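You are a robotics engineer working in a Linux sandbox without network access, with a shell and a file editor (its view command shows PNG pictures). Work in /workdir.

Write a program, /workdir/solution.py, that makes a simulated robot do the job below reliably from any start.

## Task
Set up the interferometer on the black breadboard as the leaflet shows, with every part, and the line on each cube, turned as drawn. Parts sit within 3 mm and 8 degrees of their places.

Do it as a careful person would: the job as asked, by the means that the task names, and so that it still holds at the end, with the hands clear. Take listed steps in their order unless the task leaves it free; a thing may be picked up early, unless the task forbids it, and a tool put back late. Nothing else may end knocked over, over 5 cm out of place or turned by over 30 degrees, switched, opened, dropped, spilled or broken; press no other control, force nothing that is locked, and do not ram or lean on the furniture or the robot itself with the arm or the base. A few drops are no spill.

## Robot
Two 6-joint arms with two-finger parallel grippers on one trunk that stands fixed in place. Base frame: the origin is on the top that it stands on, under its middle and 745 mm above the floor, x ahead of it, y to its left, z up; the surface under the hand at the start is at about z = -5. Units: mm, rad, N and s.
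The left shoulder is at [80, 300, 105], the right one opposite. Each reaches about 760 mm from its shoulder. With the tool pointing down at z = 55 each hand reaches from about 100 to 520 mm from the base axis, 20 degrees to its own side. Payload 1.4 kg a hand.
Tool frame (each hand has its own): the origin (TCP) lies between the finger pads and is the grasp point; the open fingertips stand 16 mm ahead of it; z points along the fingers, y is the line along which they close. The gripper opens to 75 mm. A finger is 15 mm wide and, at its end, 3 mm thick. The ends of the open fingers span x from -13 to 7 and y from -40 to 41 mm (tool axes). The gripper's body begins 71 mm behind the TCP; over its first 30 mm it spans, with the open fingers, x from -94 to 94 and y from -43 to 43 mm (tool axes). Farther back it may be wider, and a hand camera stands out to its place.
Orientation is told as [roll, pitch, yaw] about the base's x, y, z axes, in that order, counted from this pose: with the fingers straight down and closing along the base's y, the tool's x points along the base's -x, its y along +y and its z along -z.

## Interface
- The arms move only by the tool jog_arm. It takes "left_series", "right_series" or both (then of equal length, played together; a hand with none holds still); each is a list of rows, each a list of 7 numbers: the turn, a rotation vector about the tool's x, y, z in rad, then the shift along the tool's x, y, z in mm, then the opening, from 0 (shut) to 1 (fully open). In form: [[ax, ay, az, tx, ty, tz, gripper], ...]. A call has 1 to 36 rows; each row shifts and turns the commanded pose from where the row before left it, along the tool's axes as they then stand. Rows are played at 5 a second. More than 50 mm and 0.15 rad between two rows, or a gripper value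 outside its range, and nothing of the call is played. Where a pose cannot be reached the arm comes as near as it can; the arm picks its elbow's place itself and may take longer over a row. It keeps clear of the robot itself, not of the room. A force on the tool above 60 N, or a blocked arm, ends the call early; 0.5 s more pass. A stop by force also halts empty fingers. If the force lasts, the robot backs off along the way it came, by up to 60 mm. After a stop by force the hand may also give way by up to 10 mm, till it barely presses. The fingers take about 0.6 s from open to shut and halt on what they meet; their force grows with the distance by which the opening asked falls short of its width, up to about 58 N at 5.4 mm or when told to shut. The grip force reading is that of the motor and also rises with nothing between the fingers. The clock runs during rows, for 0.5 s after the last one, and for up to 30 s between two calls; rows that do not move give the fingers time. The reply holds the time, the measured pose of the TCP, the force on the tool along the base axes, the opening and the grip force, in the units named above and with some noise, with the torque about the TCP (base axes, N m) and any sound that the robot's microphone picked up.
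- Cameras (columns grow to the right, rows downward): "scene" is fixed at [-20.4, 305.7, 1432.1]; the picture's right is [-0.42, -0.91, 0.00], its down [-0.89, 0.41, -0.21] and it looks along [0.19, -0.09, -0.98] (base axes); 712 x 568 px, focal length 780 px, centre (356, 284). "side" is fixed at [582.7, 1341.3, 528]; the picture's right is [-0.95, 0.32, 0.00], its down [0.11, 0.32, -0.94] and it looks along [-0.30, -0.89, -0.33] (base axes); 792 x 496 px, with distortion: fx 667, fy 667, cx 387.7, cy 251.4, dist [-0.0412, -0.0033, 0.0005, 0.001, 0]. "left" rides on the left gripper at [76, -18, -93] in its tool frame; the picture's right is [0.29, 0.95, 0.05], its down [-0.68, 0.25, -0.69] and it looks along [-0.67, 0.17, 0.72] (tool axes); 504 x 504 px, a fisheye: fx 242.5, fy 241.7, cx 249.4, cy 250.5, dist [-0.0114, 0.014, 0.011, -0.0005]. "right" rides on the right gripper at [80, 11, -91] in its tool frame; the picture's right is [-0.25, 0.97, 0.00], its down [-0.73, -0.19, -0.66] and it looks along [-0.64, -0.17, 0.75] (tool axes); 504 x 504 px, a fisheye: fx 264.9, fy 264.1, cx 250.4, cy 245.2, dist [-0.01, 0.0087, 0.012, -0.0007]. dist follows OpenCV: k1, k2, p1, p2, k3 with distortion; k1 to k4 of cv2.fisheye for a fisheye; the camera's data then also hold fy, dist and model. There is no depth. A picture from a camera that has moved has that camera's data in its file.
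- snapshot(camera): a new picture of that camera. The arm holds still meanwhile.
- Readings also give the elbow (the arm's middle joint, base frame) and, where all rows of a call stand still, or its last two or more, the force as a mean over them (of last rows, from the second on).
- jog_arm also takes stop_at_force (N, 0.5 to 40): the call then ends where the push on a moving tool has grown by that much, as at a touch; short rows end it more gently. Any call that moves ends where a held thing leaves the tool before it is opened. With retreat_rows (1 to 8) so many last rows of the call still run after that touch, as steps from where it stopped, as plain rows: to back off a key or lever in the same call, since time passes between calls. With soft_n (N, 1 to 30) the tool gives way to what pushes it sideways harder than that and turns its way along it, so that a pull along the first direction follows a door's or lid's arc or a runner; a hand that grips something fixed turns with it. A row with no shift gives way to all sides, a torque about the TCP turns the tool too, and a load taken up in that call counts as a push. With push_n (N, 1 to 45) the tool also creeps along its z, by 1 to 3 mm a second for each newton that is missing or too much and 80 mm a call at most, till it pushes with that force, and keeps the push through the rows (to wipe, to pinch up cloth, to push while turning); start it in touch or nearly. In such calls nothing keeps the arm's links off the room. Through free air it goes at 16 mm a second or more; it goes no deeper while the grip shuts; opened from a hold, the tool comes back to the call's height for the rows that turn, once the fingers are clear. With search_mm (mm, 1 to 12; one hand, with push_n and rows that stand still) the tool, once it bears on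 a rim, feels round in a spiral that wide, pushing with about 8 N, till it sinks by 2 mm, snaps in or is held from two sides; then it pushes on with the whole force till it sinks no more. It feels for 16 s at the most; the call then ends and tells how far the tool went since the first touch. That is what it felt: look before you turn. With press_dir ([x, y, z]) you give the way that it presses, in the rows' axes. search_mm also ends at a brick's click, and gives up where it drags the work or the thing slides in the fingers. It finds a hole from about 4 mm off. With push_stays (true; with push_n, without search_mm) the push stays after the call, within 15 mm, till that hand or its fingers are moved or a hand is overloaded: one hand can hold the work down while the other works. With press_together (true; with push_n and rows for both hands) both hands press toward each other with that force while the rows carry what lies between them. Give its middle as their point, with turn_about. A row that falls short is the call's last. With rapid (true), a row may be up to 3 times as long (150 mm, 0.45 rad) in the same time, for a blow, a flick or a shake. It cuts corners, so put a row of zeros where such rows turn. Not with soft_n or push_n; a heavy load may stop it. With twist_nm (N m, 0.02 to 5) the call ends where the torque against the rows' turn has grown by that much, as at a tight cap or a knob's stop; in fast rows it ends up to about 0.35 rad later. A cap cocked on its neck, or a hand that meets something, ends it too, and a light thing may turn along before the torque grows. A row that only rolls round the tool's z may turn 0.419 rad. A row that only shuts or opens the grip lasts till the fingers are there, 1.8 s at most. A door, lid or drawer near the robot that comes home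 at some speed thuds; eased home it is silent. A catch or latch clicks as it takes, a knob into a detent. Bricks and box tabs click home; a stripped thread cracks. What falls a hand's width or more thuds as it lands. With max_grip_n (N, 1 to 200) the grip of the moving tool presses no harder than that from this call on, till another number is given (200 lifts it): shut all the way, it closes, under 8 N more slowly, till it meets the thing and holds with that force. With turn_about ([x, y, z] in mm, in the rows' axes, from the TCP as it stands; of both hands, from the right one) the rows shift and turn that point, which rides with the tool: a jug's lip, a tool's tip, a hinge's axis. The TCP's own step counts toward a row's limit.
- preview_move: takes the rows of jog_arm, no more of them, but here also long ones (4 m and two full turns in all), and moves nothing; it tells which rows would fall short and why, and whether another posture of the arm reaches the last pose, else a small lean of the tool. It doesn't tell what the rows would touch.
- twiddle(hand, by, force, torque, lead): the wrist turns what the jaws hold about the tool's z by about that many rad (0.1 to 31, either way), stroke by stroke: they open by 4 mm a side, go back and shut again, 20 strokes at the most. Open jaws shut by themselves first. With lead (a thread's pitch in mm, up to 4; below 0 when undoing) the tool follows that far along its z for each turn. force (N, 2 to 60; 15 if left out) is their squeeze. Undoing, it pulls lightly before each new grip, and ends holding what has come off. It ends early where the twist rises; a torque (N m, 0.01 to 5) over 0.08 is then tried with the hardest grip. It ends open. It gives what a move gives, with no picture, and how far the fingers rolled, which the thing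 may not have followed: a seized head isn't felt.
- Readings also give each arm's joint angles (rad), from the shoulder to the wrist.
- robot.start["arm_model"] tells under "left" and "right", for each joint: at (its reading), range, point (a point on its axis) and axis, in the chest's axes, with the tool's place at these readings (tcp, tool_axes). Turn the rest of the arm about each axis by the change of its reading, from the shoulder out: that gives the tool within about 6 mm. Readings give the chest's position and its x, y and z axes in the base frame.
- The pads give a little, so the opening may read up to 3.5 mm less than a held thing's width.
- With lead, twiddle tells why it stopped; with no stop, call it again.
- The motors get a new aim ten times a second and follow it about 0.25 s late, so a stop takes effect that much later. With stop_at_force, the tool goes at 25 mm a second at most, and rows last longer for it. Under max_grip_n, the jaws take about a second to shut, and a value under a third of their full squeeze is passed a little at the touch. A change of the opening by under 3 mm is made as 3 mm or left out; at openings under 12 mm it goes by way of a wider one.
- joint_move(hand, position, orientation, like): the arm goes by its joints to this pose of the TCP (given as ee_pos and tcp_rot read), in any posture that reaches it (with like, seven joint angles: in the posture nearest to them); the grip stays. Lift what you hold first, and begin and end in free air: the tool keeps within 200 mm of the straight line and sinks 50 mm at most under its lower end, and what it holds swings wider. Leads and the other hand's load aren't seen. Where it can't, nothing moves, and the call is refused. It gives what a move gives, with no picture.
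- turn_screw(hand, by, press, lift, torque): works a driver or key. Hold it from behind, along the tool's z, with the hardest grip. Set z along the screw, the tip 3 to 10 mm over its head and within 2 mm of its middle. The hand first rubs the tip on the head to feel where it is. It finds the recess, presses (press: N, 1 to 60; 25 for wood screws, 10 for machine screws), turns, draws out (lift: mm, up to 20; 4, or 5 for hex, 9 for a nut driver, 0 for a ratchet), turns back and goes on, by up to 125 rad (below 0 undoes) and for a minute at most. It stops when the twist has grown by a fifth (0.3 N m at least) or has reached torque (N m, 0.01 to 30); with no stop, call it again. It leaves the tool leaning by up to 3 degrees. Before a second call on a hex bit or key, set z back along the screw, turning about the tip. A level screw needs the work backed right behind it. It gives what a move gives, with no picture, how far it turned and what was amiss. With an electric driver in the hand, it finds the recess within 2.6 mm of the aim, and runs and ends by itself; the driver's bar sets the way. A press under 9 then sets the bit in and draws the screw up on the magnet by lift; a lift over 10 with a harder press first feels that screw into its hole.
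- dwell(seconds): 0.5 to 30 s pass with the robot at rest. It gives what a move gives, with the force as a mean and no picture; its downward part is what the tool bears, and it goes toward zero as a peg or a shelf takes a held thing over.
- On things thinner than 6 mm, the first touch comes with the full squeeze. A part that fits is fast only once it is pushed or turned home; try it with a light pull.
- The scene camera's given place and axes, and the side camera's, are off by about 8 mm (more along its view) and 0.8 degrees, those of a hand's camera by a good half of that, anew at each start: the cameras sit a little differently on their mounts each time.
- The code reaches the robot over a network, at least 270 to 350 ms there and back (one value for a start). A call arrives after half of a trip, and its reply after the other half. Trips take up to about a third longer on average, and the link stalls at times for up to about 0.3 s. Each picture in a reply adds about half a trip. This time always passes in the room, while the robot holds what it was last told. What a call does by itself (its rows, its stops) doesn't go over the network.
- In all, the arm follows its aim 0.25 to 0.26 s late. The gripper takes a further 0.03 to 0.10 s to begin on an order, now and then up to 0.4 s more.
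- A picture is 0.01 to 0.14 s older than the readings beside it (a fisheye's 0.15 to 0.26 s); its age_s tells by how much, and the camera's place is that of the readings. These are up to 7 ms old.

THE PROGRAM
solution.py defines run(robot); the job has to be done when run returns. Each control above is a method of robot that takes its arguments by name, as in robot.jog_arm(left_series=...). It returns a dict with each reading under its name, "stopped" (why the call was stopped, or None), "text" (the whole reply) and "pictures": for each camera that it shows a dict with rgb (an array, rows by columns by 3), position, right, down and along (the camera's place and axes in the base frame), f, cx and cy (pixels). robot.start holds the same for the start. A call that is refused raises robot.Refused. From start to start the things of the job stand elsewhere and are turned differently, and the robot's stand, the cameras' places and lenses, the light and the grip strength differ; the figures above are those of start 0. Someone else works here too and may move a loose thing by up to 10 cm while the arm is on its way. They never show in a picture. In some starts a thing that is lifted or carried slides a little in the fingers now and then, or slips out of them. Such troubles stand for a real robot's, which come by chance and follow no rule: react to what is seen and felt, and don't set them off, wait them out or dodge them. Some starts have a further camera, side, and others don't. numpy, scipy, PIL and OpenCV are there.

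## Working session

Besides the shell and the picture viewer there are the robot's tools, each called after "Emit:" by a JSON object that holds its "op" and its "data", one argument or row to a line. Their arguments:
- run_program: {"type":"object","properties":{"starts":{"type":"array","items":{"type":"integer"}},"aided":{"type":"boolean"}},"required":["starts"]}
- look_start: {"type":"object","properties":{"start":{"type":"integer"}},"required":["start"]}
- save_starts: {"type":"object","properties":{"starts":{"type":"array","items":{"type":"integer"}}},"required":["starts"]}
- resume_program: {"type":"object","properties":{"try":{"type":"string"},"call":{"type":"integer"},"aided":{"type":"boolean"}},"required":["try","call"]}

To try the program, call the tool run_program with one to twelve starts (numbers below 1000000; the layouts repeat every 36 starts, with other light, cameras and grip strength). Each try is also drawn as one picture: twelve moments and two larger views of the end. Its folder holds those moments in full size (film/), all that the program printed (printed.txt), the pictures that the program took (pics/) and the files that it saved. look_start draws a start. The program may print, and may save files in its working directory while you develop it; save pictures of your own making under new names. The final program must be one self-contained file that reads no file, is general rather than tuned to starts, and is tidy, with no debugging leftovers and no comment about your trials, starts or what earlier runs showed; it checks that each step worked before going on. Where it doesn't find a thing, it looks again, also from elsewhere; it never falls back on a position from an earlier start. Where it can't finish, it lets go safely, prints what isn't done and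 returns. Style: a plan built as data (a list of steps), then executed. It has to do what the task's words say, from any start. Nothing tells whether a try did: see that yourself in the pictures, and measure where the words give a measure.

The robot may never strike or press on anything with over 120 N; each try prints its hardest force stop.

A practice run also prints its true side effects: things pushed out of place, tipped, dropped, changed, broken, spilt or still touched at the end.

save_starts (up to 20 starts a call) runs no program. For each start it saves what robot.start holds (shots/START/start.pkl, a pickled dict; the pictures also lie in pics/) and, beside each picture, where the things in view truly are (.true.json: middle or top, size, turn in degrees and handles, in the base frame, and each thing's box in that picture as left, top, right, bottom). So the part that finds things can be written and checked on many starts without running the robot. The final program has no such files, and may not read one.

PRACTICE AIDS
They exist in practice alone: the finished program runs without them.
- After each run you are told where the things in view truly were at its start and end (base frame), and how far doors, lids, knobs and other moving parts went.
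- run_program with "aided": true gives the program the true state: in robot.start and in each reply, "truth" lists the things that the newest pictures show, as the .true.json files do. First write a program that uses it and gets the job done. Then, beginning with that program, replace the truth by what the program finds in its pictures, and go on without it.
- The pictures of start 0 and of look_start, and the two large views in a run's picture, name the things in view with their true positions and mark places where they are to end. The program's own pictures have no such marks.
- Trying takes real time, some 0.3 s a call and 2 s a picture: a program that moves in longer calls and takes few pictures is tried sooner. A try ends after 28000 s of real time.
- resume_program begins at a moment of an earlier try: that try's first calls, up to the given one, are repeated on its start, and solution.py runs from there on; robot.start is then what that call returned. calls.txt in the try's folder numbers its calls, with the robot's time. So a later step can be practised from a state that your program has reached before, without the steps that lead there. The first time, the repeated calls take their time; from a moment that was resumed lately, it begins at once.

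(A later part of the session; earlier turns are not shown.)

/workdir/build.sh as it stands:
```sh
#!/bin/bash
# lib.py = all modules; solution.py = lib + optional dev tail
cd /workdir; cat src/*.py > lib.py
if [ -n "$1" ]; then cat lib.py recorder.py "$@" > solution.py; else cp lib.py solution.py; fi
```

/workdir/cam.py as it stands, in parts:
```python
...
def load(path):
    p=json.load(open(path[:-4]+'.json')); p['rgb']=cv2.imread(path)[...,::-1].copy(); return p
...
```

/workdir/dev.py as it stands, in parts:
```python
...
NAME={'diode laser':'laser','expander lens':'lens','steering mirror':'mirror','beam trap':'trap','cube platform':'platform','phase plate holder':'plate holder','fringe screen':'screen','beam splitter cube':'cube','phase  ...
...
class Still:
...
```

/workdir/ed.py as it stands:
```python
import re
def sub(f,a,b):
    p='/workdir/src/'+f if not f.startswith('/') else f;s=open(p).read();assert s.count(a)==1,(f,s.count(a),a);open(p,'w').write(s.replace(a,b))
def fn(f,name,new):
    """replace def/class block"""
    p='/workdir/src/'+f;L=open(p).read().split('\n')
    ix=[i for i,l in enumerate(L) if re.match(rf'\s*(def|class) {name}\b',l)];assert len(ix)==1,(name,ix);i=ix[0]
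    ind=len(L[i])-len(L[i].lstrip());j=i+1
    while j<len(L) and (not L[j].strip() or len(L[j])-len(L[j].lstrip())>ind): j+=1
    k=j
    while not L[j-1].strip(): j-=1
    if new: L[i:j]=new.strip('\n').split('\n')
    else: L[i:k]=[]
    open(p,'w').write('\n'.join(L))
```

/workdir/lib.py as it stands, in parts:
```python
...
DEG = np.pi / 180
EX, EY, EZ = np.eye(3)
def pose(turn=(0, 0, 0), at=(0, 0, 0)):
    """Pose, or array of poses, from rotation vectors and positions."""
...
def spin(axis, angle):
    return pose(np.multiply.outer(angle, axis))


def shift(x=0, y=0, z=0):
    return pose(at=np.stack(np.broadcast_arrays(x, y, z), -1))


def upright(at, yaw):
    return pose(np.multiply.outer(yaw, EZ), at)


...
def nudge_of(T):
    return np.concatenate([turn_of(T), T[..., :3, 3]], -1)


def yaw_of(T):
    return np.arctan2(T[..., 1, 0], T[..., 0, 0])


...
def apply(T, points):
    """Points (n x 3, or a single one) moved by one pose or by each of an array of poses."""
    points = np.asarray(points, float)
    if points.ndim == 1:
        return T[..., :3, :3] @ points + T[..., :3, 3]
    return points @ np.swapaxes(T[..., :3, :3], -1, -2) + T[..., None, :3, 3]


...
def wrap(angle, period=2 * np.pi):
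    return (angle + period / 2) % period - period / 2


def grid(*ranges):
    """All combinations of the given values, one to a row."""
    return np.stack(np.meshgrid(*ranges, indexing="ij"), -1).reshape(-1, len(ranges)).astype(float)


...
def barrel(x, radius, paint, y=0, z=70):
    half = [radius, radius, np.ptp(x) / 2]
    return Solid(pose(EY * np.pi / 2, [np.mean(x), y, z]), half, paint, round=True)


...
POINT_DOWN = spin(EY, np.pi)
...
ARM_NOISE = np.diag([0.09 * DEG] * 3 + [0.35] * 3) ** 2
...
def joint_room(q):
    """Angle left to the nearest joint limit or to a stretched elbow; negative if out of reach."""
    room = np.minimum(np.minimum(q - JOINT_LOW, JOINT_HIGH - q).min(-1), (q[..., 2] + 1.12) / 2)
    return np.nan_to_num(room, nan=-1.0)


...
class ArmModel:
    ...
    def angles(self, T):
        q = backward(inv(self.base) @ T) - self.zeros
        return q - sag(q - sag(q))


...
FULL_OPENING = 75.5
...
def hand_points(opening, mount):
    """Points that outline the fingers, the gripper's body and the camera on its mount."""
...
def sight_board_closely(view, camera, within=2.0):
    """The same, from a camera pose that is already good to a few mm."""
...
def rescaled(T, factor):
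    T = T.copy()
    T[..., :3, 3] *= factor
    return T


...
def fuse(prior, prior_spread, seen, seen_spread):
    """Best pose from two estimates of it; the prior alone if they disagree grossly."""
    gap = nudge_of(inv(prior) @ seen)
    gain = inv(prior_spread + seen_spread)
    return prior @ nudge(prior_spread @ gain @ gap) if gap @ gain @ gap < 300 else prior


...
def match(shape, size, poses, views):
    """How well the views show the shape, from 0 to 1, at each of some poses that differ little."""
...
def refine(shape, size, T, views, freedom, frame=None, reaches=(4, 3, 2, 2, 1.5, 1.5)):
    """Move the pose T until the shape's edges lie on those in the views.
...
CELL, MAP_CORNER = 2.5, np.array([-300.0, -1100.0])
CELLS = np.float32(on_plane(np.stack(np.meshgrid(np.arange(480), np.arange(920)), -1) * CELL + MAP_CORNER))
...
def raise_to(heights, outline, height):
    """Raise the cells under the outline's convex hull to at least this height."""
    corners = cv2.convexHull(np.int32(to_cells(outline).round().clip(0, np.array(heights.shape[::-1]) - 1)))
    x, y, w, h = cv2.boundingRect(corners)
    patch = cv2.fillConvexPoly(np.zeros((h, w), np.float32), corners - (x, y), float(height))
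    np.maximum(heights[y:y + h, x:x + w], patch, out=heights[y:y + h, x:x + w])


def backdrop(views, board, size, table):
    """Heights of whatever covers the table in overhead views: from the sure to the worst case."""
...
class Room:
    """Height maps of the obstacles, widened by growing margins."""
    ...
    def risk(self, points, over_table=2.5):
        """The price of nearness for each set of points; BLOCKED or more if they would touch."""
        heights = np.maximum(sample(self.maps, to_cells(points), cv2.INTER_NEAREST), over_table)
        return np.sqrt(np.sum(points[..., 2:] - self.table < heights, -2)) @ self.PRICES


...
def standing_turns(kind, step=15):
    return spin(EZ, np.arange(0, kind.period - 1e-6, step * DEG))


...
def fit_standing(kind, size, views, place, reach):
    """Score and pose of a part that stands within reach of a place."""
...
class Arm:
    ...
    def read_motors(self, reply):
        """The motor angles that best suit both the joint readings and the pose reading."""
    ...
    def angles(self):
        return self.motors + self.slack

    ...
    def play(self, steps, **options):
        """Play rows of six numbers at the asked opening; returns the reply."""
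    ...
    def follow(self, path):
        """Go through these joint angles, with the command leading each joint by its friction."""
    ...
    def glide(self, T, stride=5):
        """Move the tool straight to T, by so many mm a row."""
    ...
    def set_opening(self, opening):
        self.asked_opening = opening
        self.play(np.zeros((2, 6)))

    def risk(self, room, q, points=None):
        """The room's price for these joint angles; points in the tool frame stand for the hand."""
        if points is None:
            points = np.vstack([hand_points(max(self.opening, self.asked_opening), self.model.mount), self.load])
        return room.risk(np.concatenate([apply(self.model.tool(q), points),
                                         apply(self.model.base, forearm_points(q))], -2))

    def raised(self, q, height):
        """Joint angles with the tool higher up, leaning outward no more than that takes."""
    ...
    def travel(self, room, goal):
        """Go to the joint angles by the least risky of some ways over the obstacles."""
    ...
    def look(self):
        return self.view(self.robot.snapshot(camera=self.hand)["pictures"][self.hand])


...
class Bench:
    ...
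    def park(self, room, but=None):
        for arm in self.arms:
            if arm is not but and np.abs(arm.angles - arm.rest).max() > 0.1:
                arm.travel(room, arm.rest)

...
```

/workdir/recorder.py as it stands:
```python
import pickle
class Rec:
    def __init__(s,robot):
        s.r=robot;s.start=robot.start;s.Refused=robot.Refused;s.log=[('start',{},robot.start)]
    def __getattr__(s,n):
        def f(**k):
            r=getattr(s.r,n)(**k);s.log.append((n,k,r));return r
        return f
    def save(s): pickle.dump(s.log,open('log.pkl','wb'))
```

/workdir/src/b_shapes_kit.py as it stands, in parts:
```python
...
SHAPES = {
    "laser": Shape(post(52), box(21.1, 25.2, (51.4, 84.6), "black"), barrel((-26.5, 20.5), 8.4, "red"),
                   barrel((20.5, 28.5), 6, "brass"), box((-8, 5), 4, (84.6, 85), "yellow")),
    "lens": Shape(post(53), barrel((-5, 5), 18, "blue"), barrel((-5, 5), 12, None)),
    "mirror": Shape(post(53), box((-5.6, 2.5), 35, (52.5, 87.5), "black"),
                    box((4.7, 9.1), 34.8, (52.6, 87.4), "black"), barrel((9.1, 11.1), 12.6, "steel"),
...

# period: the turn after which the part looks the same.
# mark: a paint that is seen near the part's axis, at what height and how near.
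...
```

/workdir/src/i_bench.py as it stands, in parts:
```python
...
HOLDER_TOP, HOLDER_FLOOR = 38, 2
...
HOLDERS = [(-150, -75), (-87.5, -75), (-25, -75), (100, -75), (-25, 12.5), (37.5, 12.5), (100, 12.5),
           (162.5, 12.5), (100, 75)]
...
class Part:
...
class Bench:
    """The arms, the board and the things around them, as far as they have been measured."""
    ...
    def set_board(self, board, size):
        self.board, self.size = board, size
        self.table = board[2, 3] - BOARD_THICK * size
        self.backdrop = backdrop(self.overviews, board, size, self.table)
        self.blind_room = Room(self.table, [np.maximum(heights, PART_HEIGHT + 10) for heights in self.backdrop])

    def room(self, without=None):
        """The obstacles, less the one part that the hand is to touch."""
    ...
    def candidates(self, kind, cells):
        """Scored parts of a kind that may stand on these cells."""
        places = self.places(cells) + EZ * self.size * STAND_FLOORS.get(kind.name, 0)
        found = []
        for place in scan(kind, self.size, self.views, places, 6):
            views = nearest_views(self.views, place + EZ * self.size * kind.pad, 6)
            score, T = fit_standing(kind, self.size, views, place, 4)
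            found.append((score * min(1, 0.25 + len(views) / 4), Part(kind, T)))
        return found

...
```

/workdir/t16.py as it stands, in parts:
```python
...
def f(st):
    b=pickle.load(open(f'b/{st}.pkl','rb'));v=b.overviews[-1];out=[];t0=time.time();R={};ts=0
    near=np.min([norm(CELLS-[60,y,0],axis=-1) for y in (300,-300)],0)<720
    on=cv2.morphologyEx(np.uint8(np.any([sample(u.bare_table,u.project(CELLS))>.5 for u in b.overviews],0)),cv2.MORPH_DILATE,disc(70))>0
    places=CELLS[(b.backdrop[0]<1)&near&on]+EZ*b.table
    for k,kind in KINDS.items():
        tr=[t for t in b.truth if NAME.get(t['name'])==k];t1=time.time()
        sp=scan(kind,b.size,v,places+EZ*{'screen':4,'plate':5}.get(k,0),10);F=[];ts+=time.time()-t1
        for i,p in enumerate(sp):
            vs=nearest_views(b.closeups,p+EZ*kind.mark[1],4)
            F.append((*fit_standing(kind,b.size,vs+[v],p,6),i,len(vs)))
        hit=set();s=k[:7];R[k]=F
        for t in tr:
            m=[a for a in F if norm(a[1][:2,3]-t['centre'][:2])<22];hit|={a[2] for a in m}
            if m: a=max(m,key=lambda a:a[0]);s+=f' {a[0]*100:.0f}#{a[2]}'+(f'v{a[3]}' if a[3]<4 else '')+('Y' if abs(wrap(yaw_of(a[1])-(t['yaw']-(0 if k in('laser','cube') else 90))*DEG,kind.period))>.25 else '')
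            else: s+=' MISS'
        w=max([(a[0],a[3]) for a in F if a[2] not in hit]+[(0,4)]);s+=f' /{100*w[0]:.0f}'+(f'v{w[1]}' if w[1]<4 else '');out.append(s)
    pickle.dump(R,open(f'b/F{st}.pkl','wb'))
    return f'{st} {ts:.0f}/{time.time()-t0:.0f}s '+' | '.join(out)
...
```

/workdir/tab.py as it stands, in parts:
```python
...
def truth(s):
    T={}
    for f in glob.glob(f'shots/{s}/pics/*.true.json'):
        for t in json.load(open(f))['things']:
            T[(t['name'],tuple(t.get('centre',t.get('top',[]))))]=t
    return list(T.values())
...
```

View /workdir/v/a.png

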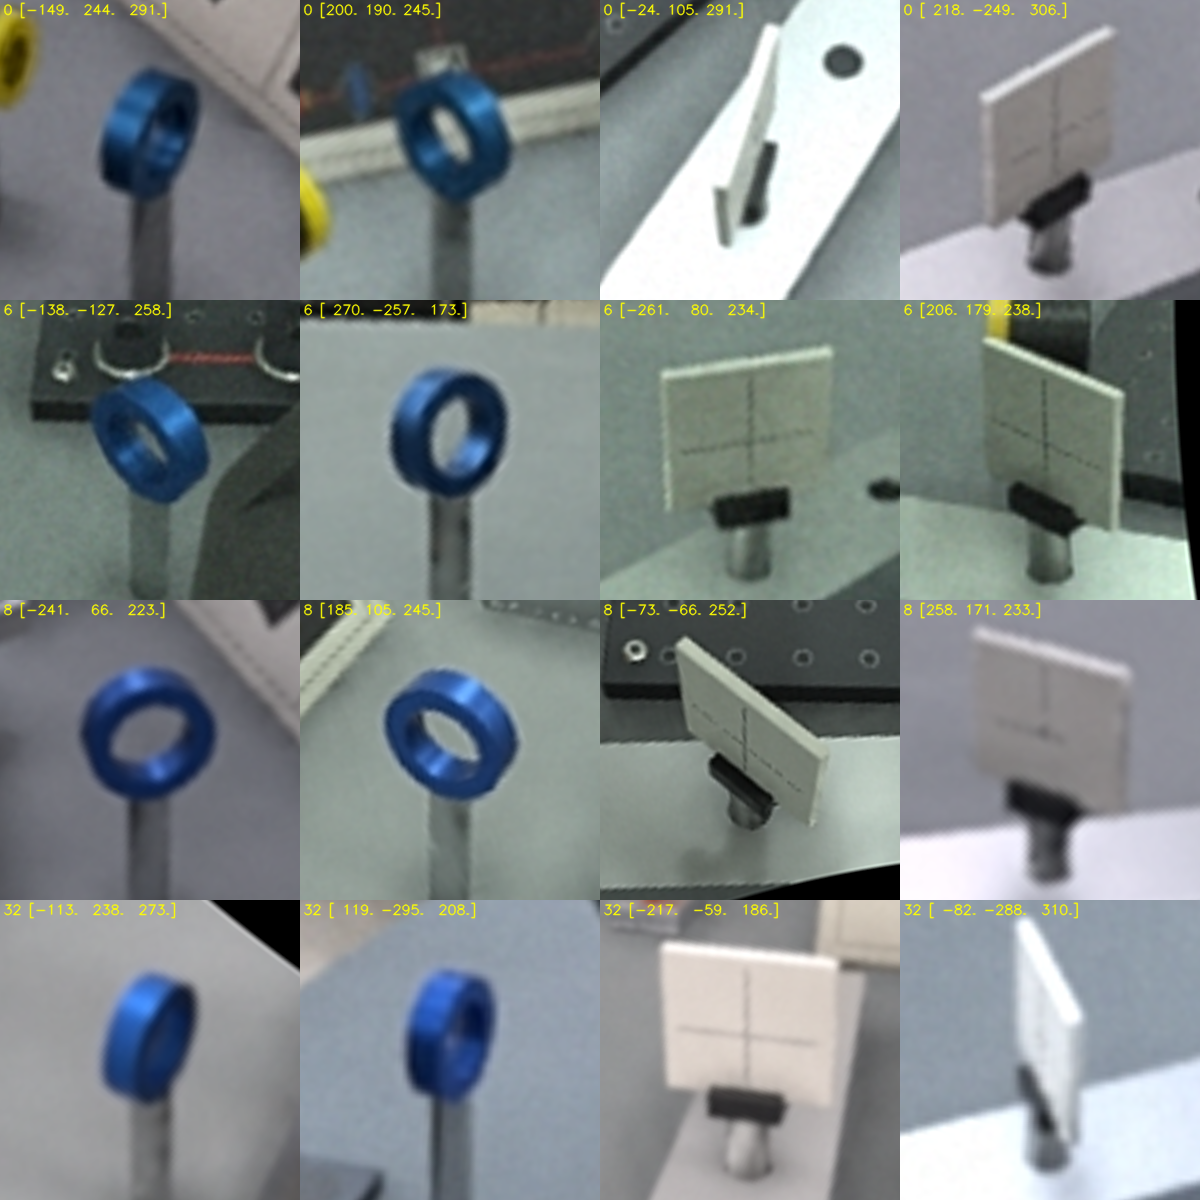

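```bash
cd /workdir
python3 - <<'EOF'
from ed import *
s=open('src/b_shapes_kit.py').read()
s=s.replace('barrel((-5, 5), 18, "blue"), barrel((-5, 5), 12, None)','barrel((-5, 5), 17.6, "blue"), barrel((-5, 5), 11.7, None)')
s=s[:s.index('# period: the turn')]+'''# A way to grip a part: along which of its axes, how wide it is there, where, and how unwelcome that is.
Pinch = namedtuple("Pinch", "axis width centre price")
# period: the turn after which the part looks the same.
# mark: a paint that is seen near the part's axis, at what height and how near.
Kind = namedtuple("Kind", "name shape period count mark pinches")
KINDS = {name: Kind(name, SHAPES[name], period * DEG, count, mark, [Pinch(*pinch) for pinch in pinches])
         for name, period, count, mark, *pinches in [
    ("laser", 360, 1, ("red", 72, 18), ("y", 26, (0, 0, 71), 0), ("x", 56, (1, 0, 70), 4)),
    ("lens", 180, 1, ("blue", 84, 5), ("x", 10, (0, 0, 76), 0), ("y", 36, (0, 0, 70), 1)),
    ("mirror", 360, 2, ("black", 80, 5), ("y", 36, (1, 0, 72), 0), ("x", 28, (-2.7, 4, 76), 14)),
    ("trap", 360, 1, ("yellow", 74, 16), ("y", 28, (0, 0, 70), 0), ("x", 32, (1, 0, 70), 0.5)),
    ("platform", 90, 2, ("alloy", 61, 8), ("y", 35, (0, 0, 57), 0), ("x", 35, (0, 0, 57), 0)),
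    ("plate holder", 180, 1, ("green", 57, 6), ("x", 15, (0, 0, 54), 0), ("y", 45, (0, 0, 54), 1)),
    ("screen", 180, 1, ("card", 78, 5), ("x", 4, (0, 0, 70), 0), ("y", 48, (0, 0, 72), 14)),
    ("cube", 180, 2, ("alloy", 25, 5), ("y", 25, (0, 0, 18), 0), ("x", 25, (0, 0, 18), 0)),
    ("plate", 180, 1, ("orange", 38, 6), ("x", 6, (0, 0, 37), 0), ("y", 36, (0, 0, 35), 2)),
]}


'''
open('src/b_shapes_kit.py','w').write(s)
sub('i_bench.py','kind.pad','kind.mark[1]')
open('src/j_route.py','w').write('''# ---------------------------------------------------------------- choosing grips and ways

# The gap between each open finger and the part, and the straight lift at both ends of a carry.
FINGER_GAP, LIFT = 8, 30
# A place to put a part: its pose there, how deep it sinks in, and the price of all that must follow.
Berth = namedtuple("Berth", "pose depth price")


def grips_of(kind, size):
    """Tool poses in a part's frame, with the part's width and a price for each."""
    tools, widths, prices = [], [], []
    for pinch in kind.pinches:
        yaw, lean = grid((0, 180), range(-96, 97, 6)).T * DEG
        tools.append(upright(size * np.array(pinch.centre), yaw + (pinch.axis == "x") * np.pi / 2)
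                     @ POINT_DOWN @ spin(EY, lean) @ shift(z=-8))
        widths.append(np.full(len(yaw), size * pinch.width))
        prices.append(pinch.price + (lean + 0.2) ** 2 + 3 * np.maximum(lean, 0))
    return [np.concatenate(column) for column in (tools, widths, prices)]


def reach_prices(arm, room, tools, widths, depths):
    """The price of having the opened hand at these tool poses and lifting it; infinite if it can't."""
    q = arm.model.angles(tools)
    spare = np.minimum(joint_room(q), joint_room(arm.model.angles(shift(z=np.maximum(depths + 8, LIFT)) @ tools)))
    prices = np.full(spare.shape, np.inf)
    for width in np.unique(widths):
        hand = hand_points(width + 2 * FINGER_GAP, arm.model.mount)
        chosen = np.flatnonzero((spare > 0.02) & (widths == width))
        for batch in (chosen[i:i + 2000] for i in range(0, len(chosen), 2000)):
            prices.flat[batch] = arm.risk(room, q.reshape(-1, 6)[batch], hand) + 0.1 / spare.flat[batch]
    return np.where(prices < Room.BLOCKED, prices, np.inf)


class Route:
    """The cheapest ways of a part to its seat: straight, or by berths where it is gripped anew."""

    def __init__(self, bench, part, seat):
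        self.part, self.arms, self.room = part, bench.arms, bench.room(without=part)
        self.tools, self.widths, prices = grips_of(part.kind, bench.size)
        self.berths = [seat._replace(pose=seat.pose @ spin(EZ, yaw)) for yaw in np.arange(0, 6.28, part.kind.period)]
        self.berths += [berth._replace(pose=berth.pose @ turn) for berth in bench.free_berths(part, self.room)
                        for turn in standing_turns(part.kind, 30)]
        poses, depths, onward = (np.array(column) for column in zip(*self.berths))
        reach = np.array([reach_prices(arm, self.room, poses[:, None] @ self.tools, self.widths, depths[:, None])
                          for arm in self.arms])
        self.onward = np.where(onward > 0, np.inf, 0)
        for _ in range(3):
            self.held = prices + np.min(reach + self.onward[:, None], 1)
            self.onward = np.where(onward > 0, onward + np.min(reach + self.held[:, None], (0, 2)), 0)

    def best_grip(self, depth):
        """(price of the whole way, arm, tool pose in the part's frame, width) for the part where it is now."""
        prices = self.held + [reach_prices(arm, self.room, self.part.pose @ self.tools, self.widths, depth)
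                              for arm in self.arms]
        arm, grip = np.unravel_index(prices.argmin(), prices.shape)
        return prices.min(), self.arms[arm], self.tools[grip], self.widths[grip]

    def best_berth(self, arm, tool, width):
        """(price of the rest of the way, berth) for the part as the arm holds it."""
        poses, depths, _ = (np.array(column) for column in zip(*self.berths))
        prices = self.onward + reach_prices(arm, self.room, poses @ tool, width, depths)
        return prices.min(), self.berths[prices.argmin()]


''')
s=open('src/i_bench.py').read().rstrip('\n')+'''

    def free_berths(self, part, room):
        """Where a part may wait for another grip: in a free holder, or on an open stretch of table."""
        berths = []
        if "steel" in part.kind.shape.paints:
            for x, y in HOLDERS:
                T = self.board @ pose(at=self.size * np.array([x, y, HOLDER_FLOOR]))
                if all(norm((other.pose - T)[:2, 3]) > 20 for other in self.parts if other is not part):
                    berths.append(Berth(T, self.size * (HOLDER_TOP - HOLDER_FLOOR), 3))
        clear = CELL * cv2.distanceTransform(np.uint8((room.maps[..., 1] == 0) & self.work_area), cv2.DIST_L2, 3)
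        places, clear = self.places(clear > 28), clear[clear > 28]
        reach = np.array([norm(places[:, :2] - arm.foot[:2, 3], axis=1) for arm in self.arms])
        merit = np.minimum(clear, 70) - 0.1 * np.abs(reach - 330).sum(0)
        for _ in range(30):
            best = merit.argmax()
            if merit[best] > -np.inf:
                berths.append(Berth(pose(at=places[best]), 0, 2 if part.kind.name == "cube" else 6 + 100 / clear[best]))
                merit[norm(places - places[best], axis=1) < 50] = -np.inf
        return berths


'''
open('src/i_bench.py','w').write(s)
EOF
cat > t20.py <<'EOF'
# planner on all layouts from truth
from dev import *
from multiprocessing import Pool
import sys
SEATS=[("platform",-25,-75,2,0),("platform",100,12.5,2,0),("plate holder",37.5,12.5,2,0),("mirror",-25,12.5,2,-45),("trap",100,75,2,-90),("screen",162.5,12.5,2,0),("mirror",100,-75,2,135),("lens",-87.5,-75,2,0),("laser",-150,-75,2,0),("cube",100,12.5,59.3,0),("cube",-25,-75,59.3,0),("plate",37.5,12.5,52,0)]
def bench(st):
    b=Bench(Still(st));T=tab.truth(st)
    B=pickle.load(open('boards.pkl','rb'))[st]
    s=np.mean([t['size'][2]/88 for t in T if t['name']=='steering mirror']);z=np.median([t['foot_top_z'][0] for t in T])
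    board=B[0].copy();board[2,3]=z+12*s;b.set_board(board,s)
    v=b.overviews[0]
    # clear what the arms hide, then draw the true clutter
    ob=apply(inv(board),CELLS)/s
    for h in b.backdrop[1:]:
        m=(ob[...,1]<200)&(CELLS[...,0]>-30)&(np.abs(CELLS[...,1])<850);h[m]=b.backdrop[0][m]
    for t in T:
        k=NAME.get(t['name'])
        if k:
            P=upright([*t['centre'][:2],t['foot_top_z'][0]],(t['yaw']-(0 if k in('laser','cube') else 90))*DEG);m=KINDS[k].shape.middle*[1,1,0]
            b.parts.append(Part(KINDS[k],P@pose(at=-m*s)))
        elif t['name']!='leaflet':
            for h in b.backdrop[1:]: raise_to(h,apply(upright(t['centre'],t['yaw']*DEG),grid((-.5,.5),(-.5,.5),[0])*t['size']),t['size'][2])
    return b
def f(st):
    b=bench(st);out=[];t0=time.time()
    for k,x,y,z,yaw in SEATS:
        seat=Berth(b.board@upright(b.size*np.array([x,y,z]),yaw*DEG),b.size*{'cube':5.7,'plate':11}.get(k,36),0)
        R=[Route(b,p,seat) for p in b.parts if p.kind.name==k and not p.seated]
        if not R: out.append(k[:5]+' none');continue
        d={'screen':24,'plate':11}.get(k,0)
        r=min(R,key=lambda r:r.best_grip(d)[0]);s=f'{k[:2]+k[-2:]} {r.best_grip(d)[0]:.0f}'
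        for hop in range(4):
            pr,arm,tool,w=r.best_grip(d)
            if pr==np.inf: break
            pr,be=r.best_berth(arm,tool,w);r.part.pose=be.pose;d=be.depth
            if be.price>0 or hop or pr>8: s+=f' {arm.hand[0].upper()}{"y" if abs(tool[1,1])>.5 else "x"}{np.arctan2(tool[2,0],-tool[2,2])/DEG:.0f}'+('' if be.price==0 else 'h' if d else 'T')
            if be.price==0: break
        r.part.pose=seat.pose;r.part.seated=True;out.append(s)
    return f'{st} {time.time()-t0:.0f}s '+'|'.join(out)
if __name__=='__main__': print('\n'.join(Pool(2).map(f,[int(a) for a in sys.argv[1:]] or [s for s in range(36) if s!=1],1)))
EOF
./build.sh; python3 -c "
import pickle;B=pickle.load(open('boards.pkl','rb'));print(type(B),list(B)[:50],B[0])"; export OMP_NUM_THREADS=1; time python3 t20.py 0 3
```

```text
<class 'dict'> [0, 2, 3, 4, 5, 6, 7, 8, 9, 10, 11, 12, 13, 14, 15, 16, 17, 18, 19, 20, 21, 22, 23, 24, 25, 26, 27, 28, 29, 30, 31, 32, 33, 34, 35, 36, 38, 39] (array([[-7.65430469e-02,  9.97031510e-01, -8.32643649e-03,
         3.35670858e+02],
       [-9.96624197e-01, -7.67550925e-02, -2.91352839e-02,
         2.02589209e+02],
       [-2.96878925e-02,  6.06822469e-03,  9.99540797e-01,
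         9.72131597e+00],
       [ 0.00000000e+00,  0.00000000e+00,  0.00000000e+00,
         1.00000000e+00]]), np.float64(0.9511180846942016), np.float64(-5.0), BoardSighting(camera=array([[ 9.35531450e-01, -3.37986266e-01,  1.02694648e-01,
        -1.23786298e+02],
       [-3.51971659e-01, -9.16548575e-01,  1.89880649e-01,
        -3.72505618e+02],
       [ 2.99475815e-02, -2.13784925e-01, -9.76421604e-01,
         1.49475253e+03],
       [ 0.00000000e+00,  0.00000000e+00,  0.00000000e+00,
         1.00000000e+00]]), holes=array([[ 125.,  -75.,    0.],
       [ 150.,  -75.,    0.],
       [ 175.,  -75.,    0.],
       [   0.,  -75.,    0.],
       [ -50.,  -50.,    0.],
       [  50.,  -50.,    0.],
       [  75.,  -50.,    0.],
       [ 150.,  -50.,    0.],
       [ 175.,  -50.,    0.],
       [   0.,  -50.,    0.],
       [  25.,  -50.,    0.],
       [ 125.,  -50.,    0.],
       [ -50.,  -25.,    0.],
       [ -25.,  -25.,    0.],
       [  -0.,  -25.,    0.],
       [  25.,  -25.,    0.],
       [  75.,  -25.,    0.],
       [ 100.,  -25.,    0.],
       [ 125.,  -25.,    0.],
       [ 150.,  -25.,    0.],
       [  50.,  -25.,    0.],
       [ 175.,  -25.,    0.],
       [ -50.,   -0.,    0.],
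       [  75.,   -0.,    0.],
       [ 125.,    0.,    0.],
       [  -0.,    0.,    0.],
       [   0.,   25.,    0.],
       [ 125.,   25.,    0.],
       [ -50.,   25.,    0.],
       [  75.,   25.,    0.],
       [-175.,   50.,    0.],
       [ -75.,   50.,    0.],
       [ -50.,   50.,    0.],
       [ -25.,   50.,    0.],
       [   0.,   50.,    0.],
       [  75.,   50.,    0.],
       [ 125.,   50.,    0.],
       [ 150.,   50.,    0.],
       [ 175.,   50.,    0.],
       [  25.,   50.,    0.],
       [  50.,   50.,    0.],
       [-175.,   75.,    0.],
       [ -75.,   75.,    0.],
       [ -50.,   75.,    0.],
       [  -0.,   75.,    0.],
       [  25.,   75.,    0.],
       [  50.,   75.,    0.],
       [  75.,   75.,    0.],
       [ 125.,   75.,    0.],
       [ 150.,   75.,    0.],
       [ 175.,   75.,    0.],
       [ -25.,   75.,    0.]]), spread=array([[398.22295279, 265.28491062],
       [409.79720268, 261.08710043],
       [421.51437244, 256.5440126 ],
       [338.66394293, 286.22607056],
       [310.46682806, 283.53555482],
       [358.28656858, 266.50572969],
       [370.01096851, 262.23894038],
       [405.44210704, 249.49067086],
       [416.83851782, 245.34344262],
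       [334.38468778, 274.79935185],
       [346.44196459, 270.54403144],
       [393.51434167, 253.50356262],
       [305.97383692, 271.90513983],
       [318.39324739, 267.40493531],
       [329.88721089, 263.44129665],
       [341.90479932, 259.20700375],
       [365.50029457, 250.4990915 ],
       [377.59785003, 246.42091676],
       [388.94003202, 242.29689377],
       [400.69424146, 238.2268872 ],
       [353.63727133, 254.72157238],
       [412.37657157, 233.63933384],
       [301.7091288 , 260.40540274],
       [361.16197791, 239.25446691],
       [384.478256  , 230.65674607],
       [325.45995188, 251.59257811],
       [321.4467591 , 240.48991968],
       [380.33532914, 219.52475612],
       [297.42317695, 248.60625174],
       [356.58364174, 227.68616844],
       [233.15579679, 258.55726475],
       [281.44478298, 241.5047196 ],
       [293.38348889, 237.5000198 ],
       [305.17418628, 233.31510878],
       [317.00622009, 228.95284345],
       [352.44286761, 216.50284009],
       [375.5220424 , 208.44811366],
       [387.29647554, 204.40962548],
       [398.66055539, 200.33281105],
       [328.63281975, 224.69981725],
       [340.51409239, 220.49797114],
       [229.26697044, 246.74681706],
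       [277.02543078, 230.13878061],
       [288.89329441, 225.89598115],
       [312.51141984, 217.51002164],
       [324.50944717, 213.50528861],
       [336.32861707, 209.4719084 ],
       [347.74252167, 205.36579062],
       [371.27144427, 197.12664252],
       [382.69256363, 193.12893695],
       [394.28389092, 189.03270836],
       [300.74174967, 221.62982992]])))
0 8s plrm 1|plrm 2|pler 3|mior 2|trap 2|scen 0|mior 1|lens 1|laer 1|cube 6|cube 6 Ry-36T Lx-12|plte 0
3 8s plrm 0|plrm 2|pler 8 Ry-48h Rx-24|mior 1|trap 4 Ly-24h Ry-30|scen 1|mior 1|lens 1|laer 6 Ly-24h Ly-6|cube 3|cube 8|plte 1
real	0m8.568s
user	0m15.876s
sys	0m0.446s
```

```bash
cd /workdir && sed -i 's/board=B\[0\].copy();/board=upright(B[0][:3,3],yaw_of(B[0]));/' t20.py && export OMP_NUM_THREADS=1; time python3 t20.py
```

```text
0 8s plrm 1|plrm 2|pler 3|mior 2|trap 2|scen 0|mior 1|lens 1|laer 1|cube 5|cube 6 Ry-36T Lx-6|plte 0
2 7s plrm 8|plrm inf|pler 2|mior 1|trap 6|scen 1|mior 1|lens 1|laer 0|cube 4|cube 4|plte 0
3 7s plrm 0|plrm 2|pler 8 Ry-48h Rx-24|mior 1|trap 4 Ly-24h Ry-24|scen 1|mior 1|lens 1|laer 6 Ly-24h Ly-6|cube 3|cube 8|plte 1
4 8s plrm 1|plrm 3|pler 1|mior 1|trap 7|scen 0|mior 1|lens 4|laer 9 Ry-42T Ly-0|cube 3|cube 5 Rx-12T Lx-18|plte 2
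5 7s plrm 4|plrm 7|pler 2|mior 2|trap 1|scen 1|mior 0|lens 1|laer 5 Ry-42h Ly-42|cube 4|cube 5|plte inf
6 8s plrm 1|plrm 4|pler 2|mior 1|trap 2|scen 0|mior 2|lens 2|laer 1|cube 5|cube 8 Ry-36T Lx-6|plte 1
7 8s plrm 2|plrm inf|pler 2|mior 1|trap 4|scen 1|mior 2|lens 1|laer 6 Ly-42h Ly-0|cube 4|cube 4|plte 1
8 8s plrm 1|plrm 1|pler 4|mior 1|trap 2|scen 1|mior 0|lens 1|laer 5 Ry-30h Ly-6|cube 3|cube 8|plte 1
9 7s plrm 1|plrm 8|pler 4|mior 1|trap 2|scen 1|mior 1|lens 1|laer 1|cube 4|cube 5|plte 1
10 7s plrm 1|plrm 4|pler 2|mior 1|trap 3|scen 1|mior 1|lens inf|laer 4|cube 3|cube 3|plte 1
11 7s plrm 1|plrm 1|pler 1|mior 3|trap 2|scen 1|mior 17|lens 2|laer 3|cube 4|cube 5|plte inf
12 7s plrm 1|plrm 1|pler 1|mior 2|trap 1|scen 1|mior inf|lens 1|laer 6 Ry-6h Ry-6|cube 3|cube inf|plte 0
13 8s plrm 1|plrm 1|pler 1|mior 1|trap 0|scen 1|mior 2|lens 3|laer 8 Ly-48h Ly-0|cube 5|cube 5 Ry-30T Ly-24|plte 1
14 8s plrm 1|plrm 1|pler 1|mior 2|trap 1|scen 4 Lx-36h Lx-12|mior 4|lens 1|laer 5 Ly-0h Ly-30|cube 3|cube 3|plte 0
15 7s plrm 1|plrm 2|pler 3|mior 6 Ry-18h Ry-18|trap 5 Ly-42h Ry-24|scen 1|mior 8 Ry30h Ry-12|lens 1|laer 3|cube 3|cube inf|plte 1
16 7s plrm 1|plrm 1|pler 10|mior 1|trap 1|scen 5 Lx-6h Rx-18|mior 7 Ry-0h Ry-6|lens 2|laer 1|cube 6|cube 12 Ry-24T Ry-6|plte 1
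17 7s plrm 1|plrm 1|pler 1|mior 1|trap 3|scen 1|mior 12|lens 1|laer 2|cube 5|cube 7 Ry-30T Ly-12|plte 1
18 7s plrm 1|plrm 2|pler 1|mior 1|trap 1|scen 1|mior 1|lens 1|laer 9 Ry-0T Ry-36|cube 4|cube 7|plte 1
19 7s plrm 1|plrm 4|pler 2|mior 1|trap 1|scen 0|mior 1|lens 1|laer 1|cube 3|cube 5 Rx-12T Lx-18|plte 1
20 7s plrm 1|plrm 1|pler 2|mior 0|trap 0|scen 2|mior 0|lens 1|laer 1|cube 5|cube 5|plte 1
21 8s plrm 1|plrm 2|pler 1|mior 2|trap 1|scen 1|mior 1|lens 3|laer 2|cube 6 Rx-12T Lx-6|cube inf|plte 1
22 8s plrm 3|plrm 3|pler 2|mior 1|trap 2|scen 1|mior 1|lens 0|laer 3|cube 4|cube 4|plte 3
23 7s plrm 1|plrm 1|pler 2|mior 4|trap 0|scen 1|mior 19 Lx-30h Ly-24|lens 2|laer 9 Ly-18h Ly-12|cube 3|cube 4|plte 1
24 7s plrm 0|plrm 1|pler 2|mior 4 Ly-24h Ry-30|trap 1|scen 1|mior 1|lens 1|laer 1|cube 6|cube 6|plte 1
25 7s plrm 1|plrm 2|pler 2|mior 1|trap 1|scen 1|mior 1|lens 1|laer 1|cube 3|cube 3|plte 1
26 7s plrm 1|plrm 1|pler 2|mior 1|trap 1|scen 2|mior 5 Ry-30h Ly-18|lens 3|laer 3|cube 3|cube 4|plte 1
27 8s plrm 1|plrm 1|pler 1|mior 2|trap 6 Ly-54h Ly-0|scen 9 Lx42h Lx-18|mior 1|lens 1|laer 2|cube 3|cube 4|plte 1
28 7s plrm 1|plrm 1|pler 3|mior 0|trap 1|scen 2|mior 5 Ry-0h Ry-24|lens 1|laer 5 Ry-42h Ly-30|cube 9|cube 22|plte 1
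29 7s plrm 1|plrm 1|pler 1|mior 1|trap 1|scen 1|mior 4 Ly-18h Ry-24|lens 1|laer 1|cube 4|cube 4|plte 0
30 8s plrm 1|plrm 2|pler 2|mior 1|trap 2|scen 0|mior 2|lens inf|laer 1|cube inf|cube inf|plte 0
31 8s plrm 1|plrm 1|pler 2|mior 1|trap 1|scen 0|mior 0|lens 1|laer 2|cube 4|cube 7 Ry-42T Ly-6|plte 1
32 8s plrm 1|plrm 1|pler 2|mior 1|trap 3|scen 1|mior 1|lens none|laer 1|cube 6 Rx-24T Lx-6|cube 10 Rx24T Ly-6|plte inf
33 8s plrm 1|plrm 1|pler 3|mior 0|trap 5 Ly-12h Ry-12|scen 1|mior 6 Ry-18h Ry-6|lens 2|laer 0|cube 3|cube 7|plte 1
34 8s plrm 1|plrm 6|pler 1|mior 5 Ly-24h Ly-6|trap 4 Ry-24h Ly-30|scen 0|mior 7 Ry-60h Ry-36|lens 1|laer 1|cube 3|cube 7 Rx-42T Lx-18|plte 2
35 8s plrm inf|plrm 4|pler 11 Ry-60h Rx-24|mior 4 Ly-30h Ry-30|trap 1|scen 1|mior 1|lens 1|laer 9|cube 3|cube 3|plte 0
real	2m18.506s
user	4m22.484s
sys	0m4.044s
```

```bash
cd /workdir
tail -3 runs/010_start0/calls.txt; cat > devtail.py <<'EOF'
import time,traceback,sys
np.set_printoptions(precision=2,suppress=True,linewidth=190)
def resumed(robot,st):
    class U(pickle.Unpickler):
        def find_class(s,m,n): return globals()[n] if m in('lib','solution','__main__') else super().find_class(m,n)
    b=U(open(f'/workdir/b/n{st}.pkl','rb')).load();b.robot=robot
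    for a in b.arms: a.robot=robot;a.motors=a.read_motors(robot.start)
    b.parts=[Part(KINDS[k],T) for k,T in pickle.load(open(f'/workdir/b/P{st}.pkl','rb'))]
    return b
def show(T): x=nudge_of(T);return np.r_[x[:3]/DEG,x[3:]]
EOF
cat > e6.py <<'EOF'
def pick(b,part,arm,tool,width,depth):
    room=b.room();b.park(room,but=arm);sh=part.kind.shape
    arm.asked_opening=FULL_OPENING
    arm.travel(room,arm.raised(arm.model.angles(part.pose@tool),55))
    v=arm.look();T0=part.pose
    sc,T=fit_standing(part.kind,b.size,[v],T0[:3,3],6)
    T=T@spin(EZ,part.kind.period*round(wrap(yaw_of(T0)-yaw_of(T))/part.kind.period))
    T=refine(sh,b.size,T,[v],(0,0,.05,2,2,1.5),reaches=(2,1.5,1.5));part.pose=T
    print(' look',round(sc,2),show(inv(T0)@T))
    arm.asked_opening=min(FULL_OPENING,width+2*FINGER_GAP)
    G=T@tool
    arm.glide(shift(z=30)@G,8);print(' glide',(arm.tool-shift(z=30)@G)[:3,3])
    arm.glide(G);print(' down',(arm.tool-G)[:3,3])
    for i in range(3):
        if norm((arm.tool-G)[:3,3])<.6: break
        arm.glide(G);print(' settle',(arm.tool-G)[:3,3])
    A=arm.tool;arm.asked_opening=0;r=arm.play(np.zeros((3,6)),max_grip_n=40);print(' closed',arm.opening,width,r[arm.hand+'_grip_force'],show(inv(A)@arm.tool))
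    grip=inv(arm.tool)@T
    grip=inhand(b,part,arm,grip)
    arm.load=apply(grip,b.size*np.vstack(sh.outlines)[::3])
    arm.glide(shift(z=max(30,depth+8))@arm.tool)
    return inhand(b,part,arm,grip)
def inhand(b,part,arm,grip,board=False):
    v=arm.look();sh=part.kind.shape
    T=refine(sh,b.size,arm.tool@grip,[v],(.03,.08,.03,2,1,2),arm.tool@shift(z=8))
    print(' inhand',match(sh,b.size,T,[v]),show(shift(z=-8)@inv(arm.tool)@T@inv(grip)@shift(z=8)),'foot',apply(inv(grip)@inv(arm.tool),T[:3,3]),arm.opening)
    if board:
        s=sight_board_closely(v,rescaled(inv(b.board)@v.T,1/b.size),4)
        if s:
            C=fuse(v.T,ARM_NOISE,b.board@rescaled(s.camera,b.size),s.spread);print(' board',s.holes,apply(C@inv(v.T),T[:3,3])-T[:3,3]);arm.fix=C@inv(v.T)
        else: arm.fix=np.eye(4)
    return inv(arm.tool)@T
def place(b,part,arm,grip,berth,width):
    room=b.room(without=part);h=arm.hand
    H=shift(z=berth.depth+8)@berth.pose
    arm.travel(room,arm.model.angles(H@inv(grip)))
    grip=inhand(b,part,arm,grip,True);P=inv(arm.fix)@berth.pose
    def go(z,stride=3):
        arm.glide(shift(z=z)@P@inv(grip),stride);r=b.robot.log[-1][2]
        print('  z',round(z,1),show(inv(pose(at=P[:3,3]))@arm.tool@grip@inv(P)@pose(at=P[:3,3])),r[h+'_contact_force'],r[h+'_wrist_torque'])
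        return (arm.tool@grip-P)[:3,3]
    for i in range(4):
        if norm(go(berth.depth+2.5)[:2])<.4: break
    e=go(berth.depth-6,2)
    if e[2]>berth.depth-3:
        r=arm.play(np.zeros((3,6)),push_n=8,search_mm=4,press_dir=list(map(float,-arm.tool[2,:3])));print(r['text'].split('\n')[:1],[l for l in r['text'].split('\n') if not l.startswith(('left','right','chest'))],(arm.tool@grip-P)[:3,3])
    grip=inhand(b,part,arm,grip,True)
    if berth.depth>12: go(berth.depth-18);go(3)
    go(-2)
    grip=inhand(b,part,arm,grip,True)
    A=arm.tool;arm.set_opening(width+2*FINGER_GAP);print(' opened',show(inv(A)@arm.tool));arm.load=np.zeros((0,3))
    arm.glide(shift(z=35)@arm.tool)
    v=arm.look();T=refine(part.kind.shape,b.size,P,[v],(.01,.01,.1,1,1,3));print(' after',show(inv(P)@T))
    part.pose=berth.pose
SEATS=[("platform",-25,-75,2,0),("platform",100,12.5,2,0),("plate holder",37.5,12.5,2,0),("mirror",-25,12.5,2,-45),("trap",100,75,2,-90),("screen",162.5,12.5,2,0),("mirror",100,-75,2,135),("lens",-87.5,-75,2,0),("laser",-150,-75,2,0),("cube",100,12.5,59.3,0),("cube",-25,-75,59.3,0),("plate",37.5,12.5,52,0)]
def run(robot):
    robot=Rec(robot)
    try:
        b=resumed(robot,0)
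        for k,x,y,z,yaw in SEATS[:4]:
            seat=Berth(b.board@upright(b.size*np.array([x,y,z]),yaw*DEG),b.size*{'cube':5.7,'plate':11}.get(k,36),0)
            d={'screen':24,'plate':11}.get(k,0)
            r=min([Route(b,p,seat) for p in b.parts if p.kind.name==k and not p.seated],key=lambda r:r.best_grip(d)[0])
            for hop in range(3):
                pr,arm,tool,w=r.best_grip(d);print(k,len(robot.log),pr,arm.hand,w,np.arctan2(tool[2,0],-tool[2,2])/DEG)
                grip=pick(b,r.part,arm,tool,w,d)
                pr,be=r.best_berth(arm,inv(grip),w);d=be.depth
                place(b,r.part,arm,grip,be,w)
                if be.price==0: break
            r.part.seated=True
    except Exception: print(traceback.format_exc())
    robot.save()
EOF
./build.sh devtail.py e6.py
```

```text
108 250.4 s snapshot
109 251.8 s jog_arm
110 252.1 s snapshot
```

Emit:
{"op": "resume_program", "data": {
  "try": "010_start0",
  "call": 110,
  "aided": true
}}

```text
start 0: the program ran to its end; ended at 425 s after 89 calls; force stops 0; side effects: the hand isn't clear of wj mirror1; picture: runs/011_start0/film.png
truly, at the start (base frame, mm): diode laser middle [268.0, 536.0, 36.0], turned 94.0 degrees; expander lens middle [470.0, 130.0, 37.0], turned -161.0 degrees; cube platform middle [497.0, -151.0, 26.0], turned 132.0 degrees; cube platform middle [284.0, -136.0, 26.0], turned -161.0 degrees; steering mirror middle [167.0, 180.0, 37.0], turned 60.0 degrees; steering mirror middle [306.0, -189.0, 37.0], turned -80.0 degrees; phase plate holder middle [492.0, 46.0, 25.0], turned -45.0 degrees; fringe screen middle [388.0, 422.0, 44.0], turned 23.0 degrees; beam trap middle [453.0, 194.0, 36.0], turned 28.0 degrees; beam splitter cube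 middle [487.0, -21.0, 7.0], turned 43.0 degrees; beam splitter cube middle [78.0, -156.0, 7.0], turned -151.0 degrees; phase plate middle [474.0, 304.0, 22.0], turned -128.0 degrees; objective cell middle [400.0, -350.0, 4.0], turned -133.0 degrees; phase plate stand middle [474.0, 304.0, 3.0], turned 52.0 degrees; target cell middle [313.0, -263.0, 4.0], turned -77.0 degrees; post stand middle [388.0, 422.0, 9.0], turned -83.0 degrees
truly, at the end (base frame, mm): diode laser middle [268.0, 536.0, 36.0], turned 94.0 degrees; expander lens middle [470.0, 130.0, 37.0], turned -161.0 degrees; cube platform middle [253.0, 203.0, 42.0], turned -99.0 degrees; cube platform middle [327.0, 77.0, 42.0], turned 176.0 degrees; steering mirror middle [169.0, 181.0, 37.0], turned 60.0 degrees; steering mirror middle [306.0, -189.0, 37.0], turned -80.0 degrees; phase plate holder middle [331.0, 137.0, 41.0], turned -8.0 degrees; fringe screen middle [388.0, 422.0, 44.0], turned 23.0 degrees; beam trap middle [453.0, 194.0, 36.0], turned 28.0 degrees; beam splitter cube middle [487.0, -21.0, 7.0], turned 43.0 degrees; beam splitter cube middle [78.0, -156.0, 7.0], turned -151.0 degrees; phase plate middle [474.0, 304.0, 22.0], turned -128.0 degrees; post stand middle [334.0, -64.0, 9.0], turned -76.0 degrees; post stand middle [388.0, 422.0, 9.0], turned -83.0 degrees; cage rod middle [197.0, -411.0, 61.0], turned -113.0 degrees; phase plate stand middle [474.0, 304.0, 3.0], turned 52.0 degrees
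0.61  0.43 -0.64]
 glide [-0.14  1.   -0.44]
 down [0.84 0.39 0.27]
 settle [ 0.79  0.32 -1.87]
 settle [-1.47  0.91 -2.72]
 settle [-0.45 -1.38 -0.7 ]
 closed 13.9 14.3597740119291 34.9 [-0.17 -0.84  0.17 -3.91  0.41 -0.77]
 inhand [0.56] [-1.3  -1.43  0.17 -0.67 -1.05  0.62] foot [ 0.   -2.24 -0.14] 13.9
 inhand [0.57] [ 0.23 -0.15  0.53 -0.17 -0.19  0.19] foot [-0.06 -0.4  -0.06] 13.9
 inhand [0.34] [ 0.23 -4.99 -2.17  0.07  0.76 -0.1 ] foot [-0.61 -4.6   0.06] 13.3
 board 53 [-0.37  0.05  0.14]
  z 37.0 [-0.23 -0.45 -0.03  2.11 -0.25 38.34] [-3.3, 0.5, -0.9] [-0.02, -0.09, 0.09]
  z 37.0 [-0.21 -0.44 -0.06  1.77 -0.63 38.61] [-0.5, 2.5, -0.5] [-0.04, -0.06, -0.04]
  z 37.0 [-0.19 -0.45 -0.15  1.51 -1.01 38.59] [0.2, 1.7, 1.0] [-0.03, -0.1, -0.02]
  z 37.0 [-0.18 -0.35  0.11  1.2  -0.81 38.23] [1.1, 0.7, 1.7] [0.08, -0.03, -0.06]
  z 28.5 [ 0.   -0.08  0.11  1.48 -0.91 27.36] [-0.1, 0.0, 0.9] [0.02, -0.09, 0.02]
 inhand [0.28] [ 0.09  1.14 -1.14  0.38  0.26 -0.09] foot [-0.35  1.46 -0.06] 13.3
 board 54 [0.68 1.33 0.04]
  z 16.5 [-0.27 -0.06  0.36  0.75  0.24 18.15] [2.1, -1.1, 1.0] [-0.04, 0.0, 0.08]
  z 3 [ 0.07 -0.44 -0.    0.42 -0.27  6.76] [0.7, -0.4, 5.9] [-0.03, 0.17, 0.02]
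  z -2 [ 0.04 -0.67 -0.5   0.35 -0.04  6.08] [-3.0, 1.4, 9.9] [0.07, 0.15, 0.0]
 inhand [0.25] [-1.93 -1.89  0.65 -0.74  0.13  0.32] foot [ 1.87 -2.67  0.1 ] 13.3
 board 49 [0.57 0.32 0.79]
 opened [-0.96  2.71  0.7  15.46  3.24 11.41]
 after [-0.13 -0.03 -2.74  0.23 -0.12  1.53]
mirror 80 1.8030803953436154 left 34.46345762862984 -7.016709298534876e-15
 look 0.65 [ 0.    0.    0.12 -0.03 -0.32 -0.58]
 glide [ 0.34 -1.36 -0.02]
 down [ 0.8   0.94 -0.72]
 settle [-1.28  0.89  0.  ]
 settle [ 1.   -1.89  0.46]
 settle [0.06 1.57 0.72]
 closed 34.2 34.46345762862984 35.0 [-0.03  0.13 -0.12  1.23  0.66  0.27]
 inhand [0.57] [ 0.19 -0.76  0.11 -0.04  1.4  -0.13] foot [0.96 1.17 0.16] 34.2
Traceback (most recent call last):
  File "solution.py", line 1453, in run
    grip=pick(b,r.part,arm,tool,w,d)
  File "solution.py", line 1408, in pick
    arm.glide(shift(z=max(30,depth+8))@arm.tool)
    ~~~~~~~~~^^^^^^^^^^^^^^^^^^^^^^^^^^^^^^^^^^^
  File "solution.py", line 1024, in glide
    self.follow(path)
    ~~~~~~~~~~~^^^^^^
  File "solution.py", line 1014, in follow
    raise Trouble(f"the {self.hand} arm was stopped: {reply['stopped']}")
<run_path>.Trouble: the left arm was stopped: stopped in row 7 (left hand): the held thing left the tool; the commanded pose is now the measured one
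```

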